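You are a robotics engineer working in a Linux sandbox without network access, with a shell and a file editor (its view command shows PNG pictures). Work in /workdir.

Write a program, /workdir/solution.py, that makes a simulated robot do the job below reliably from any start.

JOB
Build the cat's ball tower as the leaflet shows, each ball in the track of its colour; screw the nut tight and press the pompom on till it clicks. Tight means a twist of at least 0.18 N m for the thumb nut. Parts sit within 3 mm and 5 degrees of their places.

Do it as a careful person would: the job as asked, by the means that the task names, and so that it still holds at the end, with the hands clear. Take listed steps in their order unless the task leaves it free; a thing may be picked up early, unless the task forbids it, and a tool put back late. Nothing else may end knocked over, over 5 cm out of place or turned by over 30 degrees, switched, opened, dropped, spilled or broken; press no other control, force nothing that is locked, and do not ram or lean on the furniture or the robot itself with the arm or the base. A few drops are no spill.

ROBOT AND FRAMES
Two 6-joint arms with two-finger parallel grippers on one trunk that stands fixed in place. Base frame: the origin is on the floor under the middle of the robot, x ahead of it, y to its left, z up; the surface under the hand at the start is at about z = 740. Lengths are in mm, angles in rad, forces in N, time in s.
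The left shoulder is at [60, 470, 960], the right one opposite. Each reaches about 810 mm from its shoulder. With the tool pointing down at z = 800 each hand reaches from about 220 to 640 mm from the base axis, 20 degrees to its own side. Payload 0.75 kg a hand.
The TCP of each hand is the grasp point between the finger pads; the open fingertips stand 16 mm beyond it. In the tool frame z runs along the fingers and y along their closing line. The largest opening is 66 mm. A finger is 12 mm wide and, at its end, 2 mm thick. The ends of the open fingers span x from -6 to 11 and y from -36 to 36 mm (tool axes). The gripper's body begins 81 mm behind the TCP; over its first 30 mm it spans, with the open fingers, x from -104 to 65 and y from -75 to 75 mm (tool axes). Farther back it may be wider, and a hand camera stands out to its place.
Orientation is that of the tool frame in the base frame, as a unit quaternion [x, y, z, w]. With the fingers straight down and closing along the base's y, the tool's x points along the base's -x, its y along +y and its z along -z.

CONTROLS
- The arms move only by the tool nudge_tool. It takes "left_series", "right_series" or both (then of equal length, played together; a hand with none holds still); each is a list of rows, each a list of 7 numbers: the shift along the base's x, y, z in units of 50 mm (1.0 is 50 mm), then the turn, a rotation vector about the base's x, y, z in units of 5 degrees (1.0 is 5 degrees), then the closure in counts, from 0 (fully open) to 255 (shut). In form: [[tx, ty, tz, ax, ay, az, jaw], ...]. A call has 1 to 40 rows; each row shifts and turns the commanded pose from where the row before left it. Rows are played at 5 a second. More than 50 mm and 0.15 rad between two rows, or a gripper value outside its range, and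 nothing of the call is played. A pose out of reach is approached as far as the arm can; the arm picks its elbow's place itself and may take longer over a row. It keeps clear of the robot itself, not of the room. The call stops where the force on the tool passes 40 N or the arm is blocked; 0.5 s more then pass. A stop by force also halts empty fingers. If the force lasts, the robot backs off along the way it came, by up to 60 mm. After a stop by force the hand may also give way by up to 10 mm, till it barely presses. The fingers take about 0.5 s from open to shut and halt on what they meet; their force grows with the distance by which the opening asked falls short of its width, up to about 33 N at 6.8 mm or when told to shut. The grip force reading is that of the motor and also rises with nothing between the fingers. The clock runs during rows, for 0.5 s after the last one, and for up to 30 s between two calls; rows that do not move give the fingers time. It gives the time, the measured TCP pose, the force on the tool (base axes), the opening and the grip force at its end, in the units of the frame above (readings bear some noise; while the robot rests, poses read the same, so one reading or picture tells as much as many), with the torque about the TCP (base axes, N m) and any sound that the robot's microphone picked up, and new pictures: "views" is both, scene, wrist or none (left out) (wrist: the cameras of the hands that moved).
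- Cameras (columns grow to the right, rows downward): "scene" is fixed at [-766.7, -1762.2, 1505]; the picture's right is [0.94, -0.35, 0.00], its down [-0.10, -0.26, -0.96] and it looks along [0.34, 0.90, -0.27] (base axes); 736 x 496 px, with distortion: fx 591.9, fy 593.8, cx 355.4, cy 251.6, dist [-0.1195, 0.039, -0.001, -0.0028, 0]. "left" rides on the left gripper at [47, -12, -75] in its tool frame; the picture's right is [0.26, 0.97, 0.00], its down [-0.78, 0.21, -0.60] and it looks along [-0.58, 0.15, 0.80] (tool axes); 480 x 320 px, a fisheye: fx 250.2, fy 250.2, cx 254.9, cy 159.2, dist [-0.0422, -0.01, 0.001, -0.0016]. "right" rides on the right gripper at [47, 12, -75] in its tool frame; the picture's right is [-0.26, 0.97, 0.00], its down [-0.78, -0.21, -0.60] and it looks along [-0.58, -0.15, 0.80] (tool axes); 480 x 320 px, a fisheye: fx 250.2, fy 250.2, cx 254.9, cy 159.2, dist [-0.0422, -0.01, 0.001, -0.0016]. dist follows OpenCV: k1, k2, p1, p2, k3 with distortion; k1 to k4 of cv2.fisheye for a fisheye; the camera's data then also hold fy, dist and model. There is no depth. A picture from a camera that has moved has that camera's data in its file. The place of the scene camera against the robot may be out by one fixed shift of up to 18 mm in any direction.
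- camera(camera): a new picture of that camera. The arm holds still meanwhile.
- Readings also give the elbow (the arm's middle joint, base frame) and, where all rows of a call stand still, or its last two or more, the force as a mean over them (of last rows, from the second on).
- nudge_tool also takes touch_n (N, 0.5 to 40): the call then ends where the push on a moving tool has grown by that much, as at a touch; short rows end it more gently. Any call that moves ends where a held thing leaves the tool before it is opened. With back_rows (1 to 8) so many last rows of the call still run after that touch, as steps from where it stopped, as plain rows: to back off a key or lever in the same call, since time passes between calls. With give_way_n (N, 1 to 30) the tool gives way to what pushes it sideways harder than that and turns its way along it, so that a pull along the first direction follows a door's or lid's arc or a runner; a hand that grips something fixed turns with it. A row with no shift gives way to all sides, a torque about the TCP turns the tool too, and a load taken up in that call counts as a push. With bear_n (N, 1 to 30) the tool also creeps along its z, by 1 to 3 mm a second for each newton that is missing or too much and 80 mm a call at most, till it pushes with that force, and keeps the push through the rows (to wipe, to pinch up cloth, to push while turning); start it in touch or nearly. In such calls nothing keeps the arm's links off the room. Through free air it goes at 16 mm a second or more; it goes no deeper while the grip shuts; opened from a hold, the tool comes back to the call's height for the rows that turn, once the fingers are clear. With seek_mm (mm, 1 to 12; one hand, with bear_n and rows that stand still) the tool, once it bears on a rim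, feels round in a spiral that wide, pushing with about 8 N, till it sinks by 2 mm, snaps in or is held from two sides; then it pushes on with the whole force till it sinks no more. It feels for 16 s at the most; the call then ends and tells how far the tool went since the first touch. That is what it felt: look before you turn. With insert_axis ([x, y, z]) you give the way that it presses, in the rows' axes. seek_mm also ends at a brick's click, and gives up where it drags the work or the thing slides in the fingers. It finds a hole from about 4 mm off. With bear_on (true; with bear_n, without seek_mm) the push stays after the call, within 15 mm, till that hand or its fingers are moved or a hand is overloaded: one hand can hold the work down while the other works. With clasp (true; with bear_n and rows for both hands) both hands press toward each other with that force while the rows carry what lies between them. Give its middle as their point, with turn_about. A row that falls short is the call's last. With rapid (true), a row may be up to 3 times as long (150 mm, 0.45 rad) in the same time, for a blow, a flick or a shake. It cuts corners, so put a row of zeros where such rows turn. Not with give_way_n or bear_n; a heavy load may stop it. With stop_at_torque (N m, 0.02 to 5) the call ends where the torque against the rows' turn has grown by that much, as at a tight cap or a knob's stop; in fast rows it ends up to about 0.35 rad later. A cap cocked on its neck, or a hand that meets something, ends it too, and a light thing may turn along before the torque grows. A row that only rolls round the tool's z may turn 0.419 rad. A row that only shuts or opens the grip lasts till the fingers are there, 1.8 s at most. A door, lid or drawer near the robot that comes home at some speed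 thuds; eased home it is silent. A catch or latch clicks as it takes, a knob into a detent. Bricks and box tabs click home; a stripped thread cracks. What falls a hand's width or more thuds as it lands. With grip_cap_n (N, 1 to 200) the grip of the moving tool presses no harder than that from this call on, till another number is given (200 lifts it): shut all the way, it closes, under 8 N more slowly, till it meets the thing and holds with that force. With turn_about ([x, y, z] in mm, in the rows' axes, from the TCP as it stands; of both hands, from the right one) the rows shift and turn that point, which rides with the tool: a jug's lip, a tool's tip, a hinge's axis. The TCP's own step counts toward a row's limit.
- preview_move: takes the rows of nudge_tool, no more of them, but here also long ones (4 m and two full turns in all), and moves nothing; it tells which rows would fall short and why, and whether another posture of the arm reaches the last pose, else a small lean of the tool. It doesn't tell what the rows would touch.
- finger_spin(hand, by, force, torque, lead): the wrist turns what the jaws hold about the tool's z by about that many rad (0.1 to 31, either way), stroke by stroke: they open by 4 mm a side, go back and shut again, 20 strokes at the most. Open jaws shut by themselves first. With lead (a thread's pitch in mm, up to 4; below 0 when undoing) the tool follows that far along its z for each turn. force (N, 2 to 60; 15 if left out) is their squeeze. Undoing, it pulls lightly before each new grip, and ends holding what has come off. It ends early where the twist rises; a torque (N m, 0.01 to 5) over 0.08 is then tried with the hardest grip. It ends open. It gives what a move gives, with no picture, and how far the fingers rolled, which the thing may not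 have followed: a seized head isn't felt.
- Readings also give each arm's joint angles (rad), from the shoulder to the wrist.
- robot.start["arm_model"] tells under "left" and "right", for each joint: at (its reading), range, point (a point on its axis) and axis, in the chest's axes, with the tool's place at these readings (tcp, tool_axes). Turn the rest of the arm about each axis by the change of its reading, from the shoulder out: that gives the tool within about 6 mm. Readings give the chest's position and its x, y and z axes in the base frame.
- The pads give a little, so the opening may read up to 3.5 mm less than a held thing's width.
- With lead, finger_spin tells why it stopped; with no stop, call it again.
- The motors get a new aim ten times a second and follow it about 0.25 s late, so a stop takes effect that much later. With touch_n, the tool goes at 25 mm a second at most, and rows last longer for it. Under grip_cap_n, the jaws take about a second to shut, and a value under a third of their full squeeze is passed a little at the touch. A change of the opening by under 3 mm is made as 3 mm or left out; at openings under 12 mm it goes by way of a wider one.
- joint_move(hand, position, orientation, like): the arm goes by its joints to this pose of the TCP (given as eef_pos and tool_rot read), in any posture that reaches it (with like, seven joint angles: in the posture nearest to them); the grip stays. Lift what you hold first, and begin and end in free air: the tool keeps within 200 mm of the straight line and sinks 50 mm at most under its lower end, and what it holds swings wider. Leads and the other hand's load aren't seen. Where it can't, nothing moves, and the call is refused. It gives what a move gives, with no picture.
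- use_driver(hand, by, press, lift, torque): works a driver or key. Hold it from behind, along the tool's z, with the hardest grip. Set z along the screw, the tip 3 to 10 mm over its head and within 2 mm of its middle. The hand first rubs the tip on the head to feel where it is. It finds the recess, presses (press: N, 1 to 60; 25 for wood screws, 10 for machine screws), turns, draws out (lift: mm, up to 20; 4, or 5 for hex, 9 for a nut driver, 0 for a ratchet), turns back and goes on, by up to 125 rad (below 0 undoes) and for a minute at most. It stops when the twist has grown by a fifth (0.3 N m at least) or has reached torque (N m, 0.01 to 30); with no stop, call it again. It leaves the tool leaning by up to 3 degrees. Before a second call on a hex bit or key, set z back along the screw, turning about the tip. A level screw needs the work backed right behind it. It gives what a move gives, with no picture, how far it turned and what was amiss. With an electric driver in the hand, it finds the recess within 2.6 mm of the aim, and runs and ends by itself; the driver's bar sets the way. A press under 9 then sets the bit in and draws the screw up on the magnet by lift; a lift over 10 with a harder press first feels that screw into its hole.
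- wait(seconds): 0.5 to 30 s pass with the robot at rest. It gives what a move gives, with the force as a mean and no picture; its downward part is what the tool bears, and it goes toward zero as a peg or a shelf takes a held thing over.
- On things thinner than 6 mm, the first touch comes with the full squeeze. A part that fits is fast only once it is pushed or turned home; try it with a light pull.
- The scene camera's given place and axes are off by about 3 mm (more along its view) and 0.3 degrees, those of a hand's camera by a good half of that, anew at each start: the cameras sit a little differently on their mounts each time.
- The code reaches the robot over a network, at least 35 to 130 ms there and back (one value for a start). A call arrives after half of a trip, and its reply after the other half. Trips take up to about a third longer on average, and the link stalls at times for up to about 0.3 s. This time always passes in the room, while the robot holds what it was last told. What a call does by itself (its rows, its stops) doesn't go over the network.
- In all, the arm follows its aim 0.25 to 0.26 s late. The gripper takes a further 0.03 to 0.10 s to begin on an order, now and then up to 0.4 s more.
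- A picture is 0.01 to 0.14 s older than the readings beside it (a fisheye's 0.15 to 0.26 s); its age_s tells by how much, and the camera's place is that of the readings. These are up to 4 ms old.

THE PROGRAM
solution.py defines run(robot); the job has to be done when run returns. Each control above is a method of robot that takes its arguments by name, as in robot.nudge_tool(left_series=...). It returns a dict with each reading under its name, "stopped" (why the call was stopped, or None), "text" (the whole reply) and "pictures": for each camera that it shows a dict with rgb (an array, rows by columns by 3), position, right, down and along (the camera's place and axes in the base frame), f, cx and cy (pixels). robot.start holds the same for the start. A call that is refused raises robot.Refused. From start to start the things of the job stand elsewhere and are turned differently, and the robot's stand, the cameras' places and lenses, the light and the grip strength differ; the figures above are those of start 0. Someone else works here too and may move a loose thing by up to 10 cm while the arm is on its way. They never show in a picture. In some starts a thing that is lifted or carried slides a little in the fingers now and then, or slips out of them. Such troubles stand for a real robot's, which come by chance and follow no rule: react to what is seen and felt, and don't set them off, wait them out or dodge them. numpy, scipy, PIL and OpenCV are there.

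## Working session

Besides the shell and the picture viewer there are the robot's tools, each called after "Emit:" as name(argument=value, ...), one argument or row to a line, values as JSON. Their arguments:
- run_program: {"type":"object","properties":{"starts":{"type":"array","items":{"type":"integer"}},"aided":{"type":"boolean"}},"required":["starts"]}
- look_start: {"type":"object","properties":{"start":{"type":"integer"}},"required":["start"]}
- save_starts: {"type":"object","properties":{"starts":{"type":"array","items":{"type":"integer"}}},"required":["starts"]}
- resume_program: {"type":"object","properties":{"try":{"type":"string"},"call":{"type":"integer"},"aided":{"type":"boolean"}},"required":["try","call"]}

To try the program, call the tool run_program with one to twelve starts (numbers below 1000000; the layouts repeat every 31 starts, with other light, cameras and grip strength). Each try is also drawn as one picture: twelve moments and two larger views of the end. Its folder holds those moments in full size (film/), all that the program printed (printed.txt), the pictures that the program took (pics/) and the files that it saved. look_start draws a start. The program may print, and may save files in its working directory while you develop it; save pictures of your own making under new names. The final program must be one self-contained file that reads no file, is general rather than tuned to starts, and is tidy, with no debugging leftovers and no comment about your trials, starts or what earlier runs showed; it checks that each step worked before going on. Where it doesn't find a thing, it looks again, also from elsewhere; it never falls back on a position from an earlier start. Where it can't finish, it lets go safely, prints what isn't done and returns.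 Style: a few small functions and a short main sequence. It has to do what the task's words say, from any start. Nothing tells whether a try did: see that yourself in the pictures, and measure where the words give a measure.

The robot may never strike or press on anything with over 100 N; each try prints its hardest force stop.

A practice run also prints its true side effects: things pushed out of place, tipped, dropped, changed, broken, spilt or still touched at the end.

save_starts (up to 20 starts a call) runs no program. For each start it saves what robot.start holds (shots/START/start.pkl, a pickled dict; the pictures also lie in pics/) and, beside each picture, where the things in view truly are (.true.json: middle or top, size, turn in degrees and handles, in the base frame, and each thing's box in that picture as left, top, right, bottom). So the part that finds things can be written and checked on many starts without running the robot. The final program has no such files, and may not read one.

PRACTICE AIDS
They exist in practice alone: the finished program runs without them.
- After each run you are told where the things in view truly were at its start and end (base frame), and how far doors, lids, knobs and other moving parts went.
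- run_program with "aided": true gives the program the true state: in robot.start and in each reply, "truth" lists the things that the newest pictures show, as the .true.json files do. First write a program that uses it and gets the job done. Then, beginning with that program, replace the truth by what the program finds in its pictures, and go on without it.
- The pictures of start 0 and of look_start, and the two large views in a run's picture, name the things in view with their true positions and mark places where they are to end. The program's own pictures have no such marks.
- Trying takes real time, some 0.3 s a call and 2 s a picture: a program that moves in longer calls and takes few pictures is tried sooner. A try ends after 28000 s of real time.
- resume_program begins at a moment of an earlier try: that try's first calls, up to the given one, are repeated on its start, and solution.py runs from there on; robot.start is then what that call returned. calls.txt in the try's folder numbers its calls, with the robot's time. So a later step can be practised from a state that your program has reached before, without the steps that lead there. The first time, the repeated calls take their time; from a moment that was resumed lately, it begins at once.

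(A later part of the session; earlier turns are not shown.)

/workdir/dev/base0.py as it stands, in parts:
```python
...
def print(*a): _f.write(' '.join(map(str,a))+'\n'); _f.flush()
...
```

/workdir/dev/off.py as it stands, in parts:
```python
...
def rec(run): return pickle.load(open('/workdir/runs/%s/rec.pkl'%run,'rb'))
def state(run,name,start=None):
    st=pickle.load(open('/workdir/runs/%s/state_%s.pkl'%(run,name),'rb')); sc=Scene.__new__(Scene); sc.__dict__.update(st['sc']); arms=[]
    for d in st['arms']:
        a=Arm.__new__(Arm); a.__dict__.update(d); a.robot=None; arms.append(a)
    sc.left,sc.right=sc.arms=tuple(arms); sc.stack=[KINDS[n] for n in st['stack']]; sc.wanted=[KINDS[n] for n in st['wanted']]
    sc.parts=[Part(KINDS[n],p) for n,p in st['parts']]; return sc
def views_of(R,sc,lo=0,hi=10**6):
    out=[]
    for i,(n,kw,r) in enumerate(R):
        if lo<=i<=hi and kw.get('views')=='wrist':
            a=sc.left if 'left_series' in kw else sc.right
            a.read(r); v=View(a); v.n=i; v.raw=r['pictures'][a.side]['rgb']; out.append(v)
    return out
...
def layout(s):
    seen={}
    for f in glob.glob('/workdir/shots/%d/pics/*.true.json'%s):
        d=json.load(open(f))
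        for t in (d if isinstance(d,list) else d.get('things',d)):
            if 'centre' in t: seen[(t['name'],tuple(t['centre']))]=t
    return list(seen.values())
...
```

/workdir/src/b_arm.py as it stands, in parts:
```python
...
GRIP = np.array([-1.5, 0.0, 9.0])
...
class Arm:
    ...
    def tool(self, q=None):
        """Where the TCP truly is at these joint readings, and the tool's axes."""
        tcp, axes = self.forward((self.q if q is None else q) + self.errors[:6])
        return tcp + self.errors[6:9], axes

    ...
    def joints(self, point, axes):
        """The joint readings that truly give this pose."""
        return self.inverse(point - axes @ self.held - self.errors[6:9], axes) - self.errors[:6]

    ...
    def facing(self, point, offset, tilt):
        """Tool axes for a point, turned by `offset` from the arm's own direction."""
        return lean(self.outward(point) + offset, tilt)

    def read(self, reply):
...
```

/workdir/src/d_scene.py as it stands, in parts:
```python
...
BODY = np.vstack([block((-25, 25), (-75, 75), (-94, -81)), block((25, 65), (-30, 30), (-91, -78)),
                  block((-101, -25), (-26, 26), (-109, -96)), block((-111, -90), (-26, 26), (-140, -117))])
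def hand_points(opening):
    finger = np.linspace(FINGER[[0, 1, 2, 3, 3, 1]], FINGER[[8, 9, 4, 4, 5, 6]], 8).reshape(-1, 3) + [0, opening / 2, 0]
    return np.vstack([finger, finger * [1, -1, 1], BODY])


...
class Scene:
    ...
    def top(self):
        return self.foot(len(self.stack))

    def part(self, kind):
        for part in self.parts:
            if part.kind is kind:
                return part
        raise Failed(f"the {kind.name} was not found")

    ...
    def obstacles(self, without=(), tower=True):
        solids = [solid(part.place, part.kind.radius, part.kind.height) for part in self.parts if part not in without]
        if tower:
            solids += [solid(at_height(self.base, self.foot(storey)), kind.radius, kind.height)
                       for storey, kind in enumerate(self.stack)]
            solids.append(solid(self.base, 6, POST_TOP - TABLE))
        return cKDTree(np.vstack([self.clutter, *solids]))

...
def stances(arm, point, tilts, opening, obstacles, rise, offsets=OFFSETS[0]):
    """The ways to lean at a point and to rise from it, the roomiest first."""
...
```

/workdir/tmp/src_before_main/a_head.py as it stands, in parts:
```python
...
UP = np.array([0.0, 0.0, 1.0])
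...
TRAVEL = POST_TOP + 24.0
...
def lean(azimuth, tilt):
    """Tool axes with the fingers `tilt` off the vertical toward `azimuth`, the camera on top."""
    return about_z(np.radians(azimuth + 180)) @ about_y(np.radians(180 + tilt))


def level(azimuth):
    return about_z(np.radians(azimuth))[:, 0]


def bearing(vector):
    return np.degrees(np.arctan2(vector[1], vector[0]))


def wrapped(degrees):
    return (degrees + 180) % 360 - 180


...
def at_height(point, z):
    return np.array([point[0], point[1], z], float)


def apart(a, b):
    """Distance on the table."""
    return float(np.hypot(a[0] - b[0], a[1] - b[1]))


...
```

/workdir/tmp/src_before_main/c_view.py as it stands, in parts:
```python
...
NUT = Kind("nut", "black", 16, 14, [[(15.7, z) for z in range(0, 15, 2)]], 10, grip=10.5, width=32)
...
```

```bash
cd /workdir; cat > tmp/a4.py <<'E'
exec(open('/workdir/dev/off.py').read())
R=rec('027_start0'); sc=state('027_start0','tight'); a=sc.right
last=None
for i in list(range(648,672))+list(range(725,745)):
    n,kw,r=R[i]
    if 'left_series' in kw or kw.get('hand')=='left': continue
    a.read(r); p,ax=a.tool(); print(i,n[:5],len(kw.get('right_series',[])),(p+ax@GRIP).round(),a.q,np.array(r['right_joint angles'])[[0,1,3,4,5,6]],r['right_opening'],r.get('heard') or '')
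print(R[0][2]['arm_model']['right']['range'])
E
python tmp/a4.py
```

```text
648 nudge 3 [ 642. -454.  751.] [ 0.24  0.88  1.45 -1.19  0.69 -1.31] [ 0.24  0.88  1.45 -1.19  0.69 -1.31] 36.5 
649 nudge 1 [ 642. -454.  751.] [ 0.24  0.88  1.45 -1.19  0.69 -1.31] [ 0.24  0.88  1.45 -1.19  0.69 -1.31] 36.5 
650 nudge 3 [ 642. -455.  750.] [ 0.24  0.88  1.45 -1.2   0.69 -1.31] [ 0.24  0.88  1.45 -1.2   0.69 -1.31] 20.5 
651 nudge 40 [ 526. -410.  982.] [ 0.31  0.85  0.61 -0.51  2.19 -0.89] [ 0.31  0.85  0.61 -0.52  2.19 -0.89] 20.5 
652 nudge 32 [ 524. -410.  980.] [ 0.31  0.85  0.62 -0.52  2.19 -0.89] [ 0.31  0.85  0.62 -0.52  2.19 -0.89] 20.5 
653 nudge 33 [ 524. -410.  980.] [ 0.31  0.85  0.62 -0.51  2.18 -0.88] [ 0.31  0.85  0.62 -0.52  2.19 -0.89] 20.5 
654 nudge 33 [ 523. -410.  979.] [ 0.31  0.85  0.63 -0.51  2.19 -0.89] [ 0.31  0.85  0.63 -0.52  2.19 -0.89] 20.5 
658 nudge 39 [ 521. -411.  979.] [ 0.31  0.84  0.64 -0.51  2.19 -0.88] [ 0.31  0.84  0.64 -0.52  2.19 -0.89] 66.0 thud
659 nudge 6 [ 520. -411.  981.] [ 0.31  0.83  0.65 -0.52  2.19 -0.88] [ 0.31  0.83  0.65 -0.52  2.19 -0.89] 66.0 
660 nudge 5 [ 519. -412.  981.] [ 0.31  0.83  0.66 -0.52  2.18 -0.88] [ 0.31  0.83  0.66 -0.52  2.19 -0.89] 66.0 
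661 nudge 5 [ 519. -412.  982.] [ 0.31  0.82  0.66 -0.52  2.19 -0.88] [ 0.31  0.83  0.66 -0.52  2.19 -0.89] 66.0 
665 nudge 38 [ 518. -412.  984.] [ 0.31  0.82  0.66 -0.52  2.19 -0.89] [ 0.31  0.82  0.67 -0.52  2.19 -0.89] 66.0 
666 nudge 5 [ 518. -412.  986.] [ 0.31  0.82  0.66 -0.52  2.19 -0.89] [ 0.31  0.82  0.67 -0.52  2.19 -0.89] 66.0 
667 nudge 5 [ 516. -413.  987.] [ 0.31  0.81  0.67 -0.52  2.19 -0.89] [ 0.31  0.81  0.68 -0.52  2.19 -0.89] 66.0 
668 nudge 5 [ 515. -413.  988.] [ 0.31  0.8   0.69 -0.52  2.19 -0.89] [ 0.31  0.81  0.68 -0.52  2.19 -0.89] 66.0 
725 nudge 1 [ 495. -296.  786.] [0.08 0.65 1.77 1.01 0.93 0.95] [0.08 0.65 1.77 1.01 0.93 0.95] 40.9 
726 nudge 5 [ 496. -292.  765.] [0.09 0.7  1.77 1.05 0.9  0.89] [0.09 0.7  1.77 1.05 0.9  0.89] 40.9 
727 nudge 3 [ 498. -294.  763.] [0.08 0.71 1.76 1.05 0.9  0.87] [0.08 0.71 1.76 1.06 0.9  0.87] 40.9 
728 nudge 1 [ 498. -294.  763.] [0.08 0.71 1.76 1.05 0.9  0.87] [0.08 0.71 1.76 1.06 0.9  0.87] 40.9 
729 nudge 3 [ 504. -295.  769.] [0.08 0.71 1.75 1.07 0.91 0.86] [0.08 0.71 1.75 1.07 0.92 0.86] 0.0 
730 nudge 3 [ 503. -293.  768.] [0.08 0.71 1.75 1.07 0.91 0.86] [0.08 0.71 1.75 1.07 0.91 0.86] 16.1 
731 nudge 19 [ 502. -303.  997.] [0.08 0.3  1.52 0.71 1.32 1.48] [0.08 0.3  1.52 0.72 1.32 1.48] 16.1 
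732 joint 0 [ 505. -301.  994.] [0.08 0.3  1.54 0.74 1.29 1.44] [0.08 0.3  1.54 0.74 1.29 1.44] 16.1 
733 nudge 26 [ 331. -465. 1039.] [ 0.01 -0.32  1.94 -0.01  1.49 -0.08] [ 0.01 -0.32  1.94 -0.02  1.49 -0.09] 16.1 
737 nudge 36 [479. -25. 985.] [0.7  0.47 1.34 0.57 0.72 2.24] [0.7  0.47 1.33 0.57 0.73 2.24] 65.6 
738 nudge 1 [479. -25. 985.] [0.7  0.47 1.34 0.58 0.72 2.24] [0.7  0.47 1.33 0.57 0.73 2.24] 65.6 
739 nudge 40 [473. -33. 960.] [ 0.82  0.48  1.32 -0.03  0.75 -0.1 ] [ 0.82  0.48  1.32 -0.03  0.75 -0.1 ] 65.6 
740 nudge 40 [481. -32. 982.] [ 0.95  0.48  1.31 -0.61  0.78 -2.31] [ 0.95  0.48  1.31 -0.61  0.78 -2.31] 65.6 
741 nudge 1 [481. -32. 982.] [ 0.95  0.48  1.31 -0.61  0.78 -2.31] [ 0.95  0.48  1.31 -0.61  0.78 -2.31] 65.6 
742 nudge 39 [ 332. -469. 1043.] [ 0.01 -0.31  1.92 -0.03  1.52 -0.04] [ 0.01 -0.31  1.92 -0.03  1.52 -0.04] 65.6 
[[-3.05433, 3.05433], [-1.81514, 1.22173], [0.0, 0.0], [0.03491, 3.10669], [-3.05433, 3.05433], [-1.8326, 2.19911], [-3.05433, 3.05433]]
```

```bash
cd /workdir; cat > tmp/a4.py <<'E'
exec(open('/workdir/dev/off.py').read())
for run in ('027_start13','027_start11','027_start9','027_start5','027_start0','027_start2'):
    R=rec(run); last={}
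    # report jumps of things not near a hand
    seen={}
    for i,(n,kw,r) in enumerate(R):
        for t in r.get('truth') or []:
            if 'centre' not in t: continue
            key=(t['name'],tuple(int(round(c/8)) for c in t['centre'][:2]))
            if abs(t['centre'][2]-752)<12 and key not in seen:
                if i>44 and not any(k[0]==t['name'] and apart(np.array(k[1])*8,t['centre'])<14 for k in seen): print(run,i,t['name'],t['centre'],t['tilt'])
                seen[key]=1
E
python tmp/a4.py; sed -n '/== state tight/,$p' runs/027_start9/out.txt | grep -v "sink\|cand" | cut -c1-220 | head -70; sed -n '/== state tight/,$p' runs/027_start11/out.txt | grep -v "sink\|cand" | cut -c1-220 | head -60
```

```text
027_start13 55 tower roof [484.0, 161.0, 756.0] 1
027_start13 60 tower spacer [461.0, 27.0, 751.0] 0
027_start13 61 tower spacer [468.0, 38.0, 751.0] 0
027_start13 123 tower spacer [421.0, 91.0, 757.0] 0
027_start13 144 tower spacer [419.0, -127.0, 755.0] 0
027_start11 55 tower roof [350.0, 76.0, 753.0] 1
027_start11 72 tower spacer [315.0, 218.0, 759.0] 0
027_start11 428 kitten food can [345.0, -718.0, 759.0] 0
027_start11 509 puppy biscuit box [445.0, -662.0, 759.0] 0
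027_start11 777 pompom teaser [512.0, -513.0, 757.0] 91
027_start9 60 tower roof [415.0, 121.0, 761.0] 1
027_start9 81 tower spacer [368.0, -144.0, 755.0] 1
027_start9 700 pompom teaser [796.0, -415.0, 752.0] 91
027_start9 941 pompom teaser [441.0, -234.0, 757.0] 91
027_start5 57 tower spacer [431.0, 234.0, 758.0] 0
027_start5 393 puppy biscuit box [495.0, -613.0, 759.0] 0
027_start5 726 pompom teaser [558.0, -278.0, 751.0] 91
027_start0 353 kitten food can [345.0, -618.0, 759.0] 0
027_start0 658 pompom teaser [515.0, -327.0, 752.0] 91
027_start0 659 pompom teaser [495.0, -324.0, 752.0] 91
027_start0 726 puppy biscuit box [445.0, -563.0, 759.0] 0
027_start2 74 kitten food can [345.0, -618.0, 759.0] 0
027_start2 265 tower spacer [542.0, 192.0, 751.0] 180
== state tight call 692
  tower nut [-0.17 -1.58] 0.79
  sight cap [-0.9  -0.87  0.  ] 1
  sight pompom [ 0.05 -0.96  0.  ] 0.47
  teaser [ 758.35 -415.36  740.  ] [ 739.29 -363.36  740.  ] 55.387034724284405 110.13704310537848 [('pompom teaser', [747.0, -391.0, 752.0], 111.0, 91)]
  options []
turn teaser 20.92584775892714 44 -0.707106781186547 [ 437.93 -265.35  740.  ] 30 1.2425910867071743 0.08824768283477169
MISHAP the pompom is no longer where it was
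  tower nut [0.05 0.02] 0.75
  tower nut [-0.97  0.33] 0.89
parts [('cap', array([ 822., -430.,  740.])), ('pompom', array([ 776., -397.,  740.])), ('stand', array([ 410., -414.,  740.]))] 47782
  tower nut [ 0.77 -0.32] 0.74
  sight cap [-0.9  -0.53  0.  ] 1
  sight pompom [-1.1  -2.67  0.  ] 0.43
  teaser [ 821.   -430.61  740.  ] [ 775.05 -399.58  740.  ] 55.45368081884666 145.97036530077276 [('pompom teaser', [796.0, -416.0, 751.0], -126.0, 91)]
  options []
MISHAP the teaser cannot be laid within reach
  tower nut [ 0.02 -0.19] 0.83
  tower nut [-0.89  0.41] 0.85
parts [('cap', array([ 822., -430.,  740.])), ('pompom', array([ 776., -397.,  740.])), ('stand', array([ 410., -414.,  740.]))] 43066
  tower nut [ 0.9  -0.23] 0.74
  sight cap [-0.46 -0.85  0.  ] 1
  sight pompom [-0.38 -1.17  0.  ] 0.46
  teaser [ 821.16 -430.85  740.  ] [ 775.66 -397.84  740.  ] 56.208494969729536 144.03901169754533 [('pompom teaser', [796.0, -416.0, 751.0], -126.0, 91)]
  options []
MISHAP the teaser cannot be laid within reach
  tower nut [0.06 0.35] 0.83
  tower nut [-0.7   0.11] 0.82
parts [('cap', array([ 822., -430.,  740.])), ('pompom', array([ 776., -397.,  740.])), ('stand', array([ 410., -414.,  740.]))] 47628
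  tower nut [ 0.7 -0.2] 0.86
  sight cap [-0.56 -0.68  0.  ] 1
  sight pompom [-0.57 -1.34  0.  ] 0.49
  teaser [ 821.24 -430.6   740.  ] [ 775.7 -398.2  740. ] 55.89018611952041 144.5696144488242 [('pompom teaser', [796.0, -416.0, 751.0], -126.0, 91)]
  options []
MISHAP the teaser cannot be laid within reach
  tower nut [ 0.06 -0.11] 0.78
  tower nut [-0.77  0.35] 0.85
parts [('cap', array([ 822., -430.,  740.])), ('pompom', array([ 777., -397.,  740.])), ('stand', array([ 410., -414.,  740.]))] 46846
  tower nut [ 0.67 -0.73] 0.78
  sight cap [-0.96 -0.49  0.  ] 1
  sight pompom [-3.24 -0.86  0.  ] 0.44
  teaser [ 821.36 -430.53  740.  ] [ 773.39 -397.86  740.  ] 58.03302145478178 145.73954760721614 [('pompom teaser', [796.0, -416.0, 751.0], -126.0, 91)]
  options []
turn teaser 0.1396334397590208 44 -0.5735764363510463 [ 437.8  -265.57  740.  ] 50 0.5207206235693467 0.17867713839736327
  sight pompom [1.08 0.92 0.  ] 0.44
  sight pompom [-0.35 -0.27  0.  ] 0.38
  sight pompom [-0.92 -2.4   0.  ] 0.36
  at grip [1.07 2.45 0.96] [-4.6 -0.8  0.9]
  closed 20.2
  put [ 2.05 -0.86 -0.38] [-1.4 -1.6  5.1]
  sight cap [-2.24  2.64  0.  ] 1
  sight pompom [-3.44  2.02  0.  ] 0.46
  teaser [ 446.81 -208.07  740.  ] [ 436.4 -264.4  740. ] 57.28559321384315 -100.46172049965351 [('pompom teaser', [441.0, -236.0, 751.0], -11.0, 91)]
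  options [(np.float64(0.18), 36), (np.float64(0.26), 28), (np.float64(0.4), 44)]
  sight cap [0.15 0.06 0.  ] 1
  sight cap [-0.32 -1.18  0.  ] 1
  sight cap [0.1  0.15 0.  ] 1
  at grip [-0.43  0.94  0.3 ] [-0.1 -0.6  1.2]
  closed 22.9
  truth 55.727723781955774 [ 0.56  0.44  1.5   1.12  0.79 -1.53] [473.51 -47.06 977.3 ] [473.8  -49.57 740.  ] [('tower base', [474.0, -49.0, 850.0], -89.0, 0), ('pompom teaser', [473.0, -49.0, 1014.0], -134.0, 1)]
  touch [-1.3 -0.8  0.9] [-1.7 -1.6  7.6] 22.9
  touch [-0.4 -0.1 -1.1] [-0.2  0.8  7. ] 22.9
  touch [ 0.8  0.5 -0. ] [1.1 2.  7.9] 22.9
  touch [-1.  -0.5  0.9] [-3.  -2.1  7.9] 22.9
  touch [-1.4  1.8 -7.4] [-2.3 -2.1 12.9] 22.9
  socket [ 2.32 -0.6   0.  ]
  press 9 [ 0.  -0.  -0.1] [-2.  -2.6 12.5] 22.9 []
  press 12 [-0.1  0.1 -0.3] [-5.5 -4.8 17.2] 22.9 []
  press 15 [-0.   0.1 -0.3] [-3.1 -4.6 18.9] 22.9 []
   #1017 nudge_tool 2459.4 None ['heard: snap']
== state tight call 754
  tower nut [-1.03 -1.01] 0.79
  sight cap [-0.99  0.07  0.  ] 1
  sight pompom [-0.21 -0.03  0.  ] 0.51
  teaser [ 600.93 -536.79  740.  ] [ 569.31 -582.56  740.  ] 55.62702279980692 -124.63546292673372 [('pompom teaser', [585.0, -558.0, 752.0], -126.0, 91)]
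  options [(np.float64(52.24), 28), (np.float64(57.73), 36), (np.float64(62.77), 44)]
turn teaser 1.5801351427865677 44 0.7071067811865475 [ 489.35 -531.48  740.  ] 30 0.4 0.1606521904985555
  sight pompom [-1.81  0.51  0.  ] 0.5
  sight pompom [ 0.7  -1.85  0.  ] 0.4
  sight pompom [2.17 0.91 0.  ] 0.39
  at grip [0.08 3.55 2.78] [2.4 3.6 8.4]
  closed 20.4
  put [2.41 0.65 0.49] [-0.9 -0.2  2.7]
  sight cap [-1.17  7.35  0.  ] 1
  sight pompom [ 0.97 -2.83  0.  ] 0.49
  teaser [ 540.16 -503.29  740.  ] [ 492.73 -533.66  740.  ] 56.31690749113664 -147.3700752649623 [('pompom teaser', [517.0, -516.0, 751.0], -63.0, 91)]
  options [(np.float64(2.2), 28), (np.float64(3.69), 36), (np.float64(3.97), 44)]
turn teaser 0.32741505102741947 15 0.34202014332566893 [ 489.35 -531.48  740.  ] 30 0.914845541580307 0.1606521904985555
  sight pompom [-1.54  1.91  0.  ] 0.46
  sight pompom [ 0.29 -0.31  0.  ] 0.39
  sight pompom [-1.8 -1.5  0. ] 0.35
  at grip [2.28 1.51 0.62] [-0.3 -1.1  0.9]
  closed 20.4
  put [ 1.05 -1.03 -0.26] [-1.4 -0.2  1. ]
  sight cap [ 4.89 -1.79  0.  ] 1
  sight pompom [2.88 2.38 0.  ] 0.46
  teaser [ 546.22 -512.43  740.  ] [ 493.28 -530.13  740.  ] 55.82497947266475 -161.50701383342638 [('pompom teaser', [520.0, -520.0, 751.0], -75.0, 91)]
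  options [(np.float64(0.02), 44), (np.float64(0.09), 36), (np.float64(0.2), 28)]
  sight cap [-0.15 -0.7   0.  ] 1
  sight cap [-0.04 -0.    0.  ] 1
  sight cap [-0.35 -0.23  0.  ] 1
  at grip [0.7  0.13 0.02] [-1.2 -0.5  0.6]
  closed 22.8
  truth 48.08825272144613 [ 0.58  0.14  1.86  1.    0.78 -1.4 ] [ 388.38 -107.9   975.78] [ 390.35 -108.48  740.  ] [('tower base', [390.0, -105.0, 850.0], -89.0, 0), ('pompom teaser', [387.0, -107.0, 1013.0], -109.0, 2)
  touch [-0.7 -0.5  0.6] [-2.2 -2.7  9.1] 22.8
  touch [-0.2  0.3 -6.2] [3.2 3.8 3.1] 22.8
  socket [-0. -0.  0.]
  press 9 [ 0.5  0.5 -0.7] [0.8 0.5 8.7] 22.6 []
  press 12 [ 0.6  0.5 -1. ] [-0.3 -0.4 13.7] 22.6 []
  press 15 [ 1.2  0.6 -1.4] [ 0.4  0.3 17.9] 22.6 []
   #842 nudge_tool 2048.2 None ['heard: snap']
  press 18 [ 0.9  0.6 -2.3] [-0.7  0.1 19. ] 22.6 ['snap']
  truth [('tower base', [390.0, -105.0, 850.0], -89.0, 0), ('thumb nut', [390.0, -105.0, 940.0], -49.0, 0), ('pompom teaser', [390.0, -105.0, 990.0], -109.0, 0)]
DONE
```

```bash
cd /workdir; cat > tmp/a5.py <<'E'
exec(open('/workdir/dev/off.py').read())
sc=state('027_start13','roof'); a=sc.right; print(a.links,a.crook,a.errors[:9]*np.r_[[57.3]*6,1,1,1])
for tilt in (30,36,44,47,50,55):
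  out=[]
  for off in (0,13,25,40,60,90):
    for z in (750,820):
        R=[r for r in range(300,800) if a.joints(at_height(a.shoulder+r*level(10),z),lean(10+off,tilt))[2]>0.45]
        out.append(max(R))
  print(tilt,out, 'clear',round((hand_points(45)-GRIP).dot(lean(0,tilt)[2])[-len(BODY):].min(),1), 'unflipped',round((hand_points(45)-GRIP).dot(lean(0,-tilt)[2])[-len(BODY):].min(),1))
L,Rr=np.array([60,470]),np.array([60,-470])
for s in range(31):
    T=layout(s); o=[]
    for t in T:
        d=min(apart(t['centre'],L),apart(t['centre'],Rr))
        if d>660 and any(k in t['name'] for k in('spacer','track','roof','nut',' ball','teaser')) and t['centre'][2]<770: o.append((t['name'],round(d),round(wrapped(t['yaw']-bearing(np.array(t['centre'][:2])-Rr))) if 'teaser' in t['name'] else ''))
    if o: print(s,o)
E
python tmp/a5.py
```

```text
[np.float64(305.8737321183367), np.float64(299.9623309684068), np.float64(199.71935309328438)] -0.1960906284072994 [-0.31 -0.02 -0.24  3.02 -2.33  2.51  0.09 -1.18 -2.74]
30 [703, 702, 700, 699, 692, 691, 675, 674, 645, 644, 591, 590] clear 41.2 unflipped 42.1
36 [721, 721, 717, 717, 707, 708, 687, 688, 651, 651, 587, 587] clear 26.5 unflipped 31.3
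44 [742, 744, 737, 740, 725, 728, 701, 704, 657, 659, 581, 583] clear 6.4 unflipped 16.4
47 [749, 752, 744, 747, 731, 735, 705, 709, 659, 662, 578, 581] clear -1.2 unflipped 10.7
50 [755, 759, 750, 754, 737, 741, 709, 714, 660, 664, 575, 579] clear -8.7 unflipped 5.0
55 [764, 770, 759, 765, 744, 750, 715, 721, 661, 667, 570, 576] clear -21.3 unflipped -4.6
5 [('tower spacer', 683, '')]
7 [('tower spacer', 662, '')]
8 [('thumb nut', 712, '')]
9 [('pompom teaser', 692, 104)]
10 [('tower spacer', 680, '')]
11 [('tower spacer', 669, '')]
13 [('thumb nut', 718, '')]
14 [('yellow ball', 670, '')]
16 [('pompom teaser', 699, 67)]
18 [('thumb nut', 692, '')]
21 [('pompom teaser', 683, 140)]
22 [('pompom teaser', 713, -85)]
30 [('pompom teaser', 676, -171)]
```

```bash
cd /workdir; cat > tmp/a5.py <<'E'
exec(open('/workdir/dev/off.py').read())
sc=state('027_start13','roof'); a=sc.right; p=sc.part(NUT).place; print(p,apart(p,a.shoulder),a.held)
for off in (0,7,13,19,25,-7,-13,-19,-25):
    print(off,[a.joints(p+(10.5+z)*UP,a.facing(p,off,44)) for z in (0,70)])
print([(s.cost,s.sign) for s in stances(a,p+10.5*UP,[44],49,sc.obstacles([sc.part(NUT)]),70)])
seat=at_height(sc.base,sc.top()+10.5)
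print([(round(s.cost,2),s.sign) for s in stances(a,seat,[44],49,sc.obstacles(tower=False),TRAVEL+4-seat[2])])
E
python tmp/a5.py
```

```text
[ 776.82 -344.05  740.  ] 727.8040867201203 [-1.5  0.   9. ]
0 [array([ 0.18,  1.22,  0.7 , -0.06,  0.49, -3.18]), array([ 0.18,  1.08,  0.74, -0.06,  0.6 , -3.18])]
7 [array([0.15, 1.23, 0.69, 0.17, 0.52, 2.79]), array([0.15, 1.09, 0.72, 0.14, 0.62, 2.83])]
13 [array([0.13, 1.25, 0.64, 0.33, 0.58, 2.56]), array([0.13, 1.11, 0.68, 0.28, 0.67, 2.62])]
19 [array([0.1 , 1.29, 0.56, 0.44, 0.67, 2.39]), array([0.1 , 1.15, 0.6 , 0.38, 0.76, 2.46])]
25 [array([0.08, 1.37, 0.39, 0.49, 0.8 , 2.29]), array([0.08, 1.22, 0.46, 0.45, 0.87, 2.34])]
-7 [array([ 0.21,  1.23,  0.69, -0.29,  0.52, -2.87]), array([ 0.21,  1.09,  0.72, -0.25,  0.62, -2.91])]
-13 [array([ 0.24,  1.25,  0.64, -0.44,  0.58, -2.64]), array([ 0.24,  1.12,  0.68, -0.39,  0.68, -2.71])]
-19 [array([ 0.26,  1.29,  0.55, -0.54,  0.67, -2.47]), array([ 0.26,  1.15,  0.6 , -0.49,  0.76, -2.54])]
-25 [array([ 0.28,  1.38,  0.38, -0.59,  0.81, -2.37]), array([ 0.28,  1.22,  0.46, -0.55,  0.88, -2.43])]
[]
[(np.float64(0.0), 1), (np.float64(0.01), -1), (np.float64(0.02), -1), (np.float64(0.03), 1), (np.float64(0.03), 1), (np.float64(0.04), -1), (np.float64(0.05), -1), (np.float64(0.06), 1), (np.float64(0.06), 1), (np.float64(0.06), -1), (np.float64(0.08), -1), (np.float64(0.09), 1), (np.float64(0.33), -1), (np.float64(0.5), 1), (np.float64(0.95), -1)]
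```

```bash
cd /workdir; cat > tmp/a6.py <<'E'
exec(open('/workdir/dev/off.py').read())
R=rec('027_start9'); sc=state('027_start9','tight'); V=views_of(R,sc,915,1000); print([v.n for v in V])
ims=[cv2.resize(np.ascontiguousarray(v.raw[::-1,::-1,::-1][40:260,100:380]),None,fx=1.7,fy=1.7,interpolation=cv2.INTER_CUBIC) for v in V[-9:]]
while len(ims)%3: ims.append(ims[0]*0)
cv2.imwrite('tmp/m.png',np.vstack([np.hstack(ims[i:i+3]) for i in range(0,len(ims),3)]))
E
python tmp/a6.py
```

```text
[915, 917, 919, 921, 924, 927, 928, 929, 931, 934, 937, 947, 948, 949, 951, 954, 957, 961]
```

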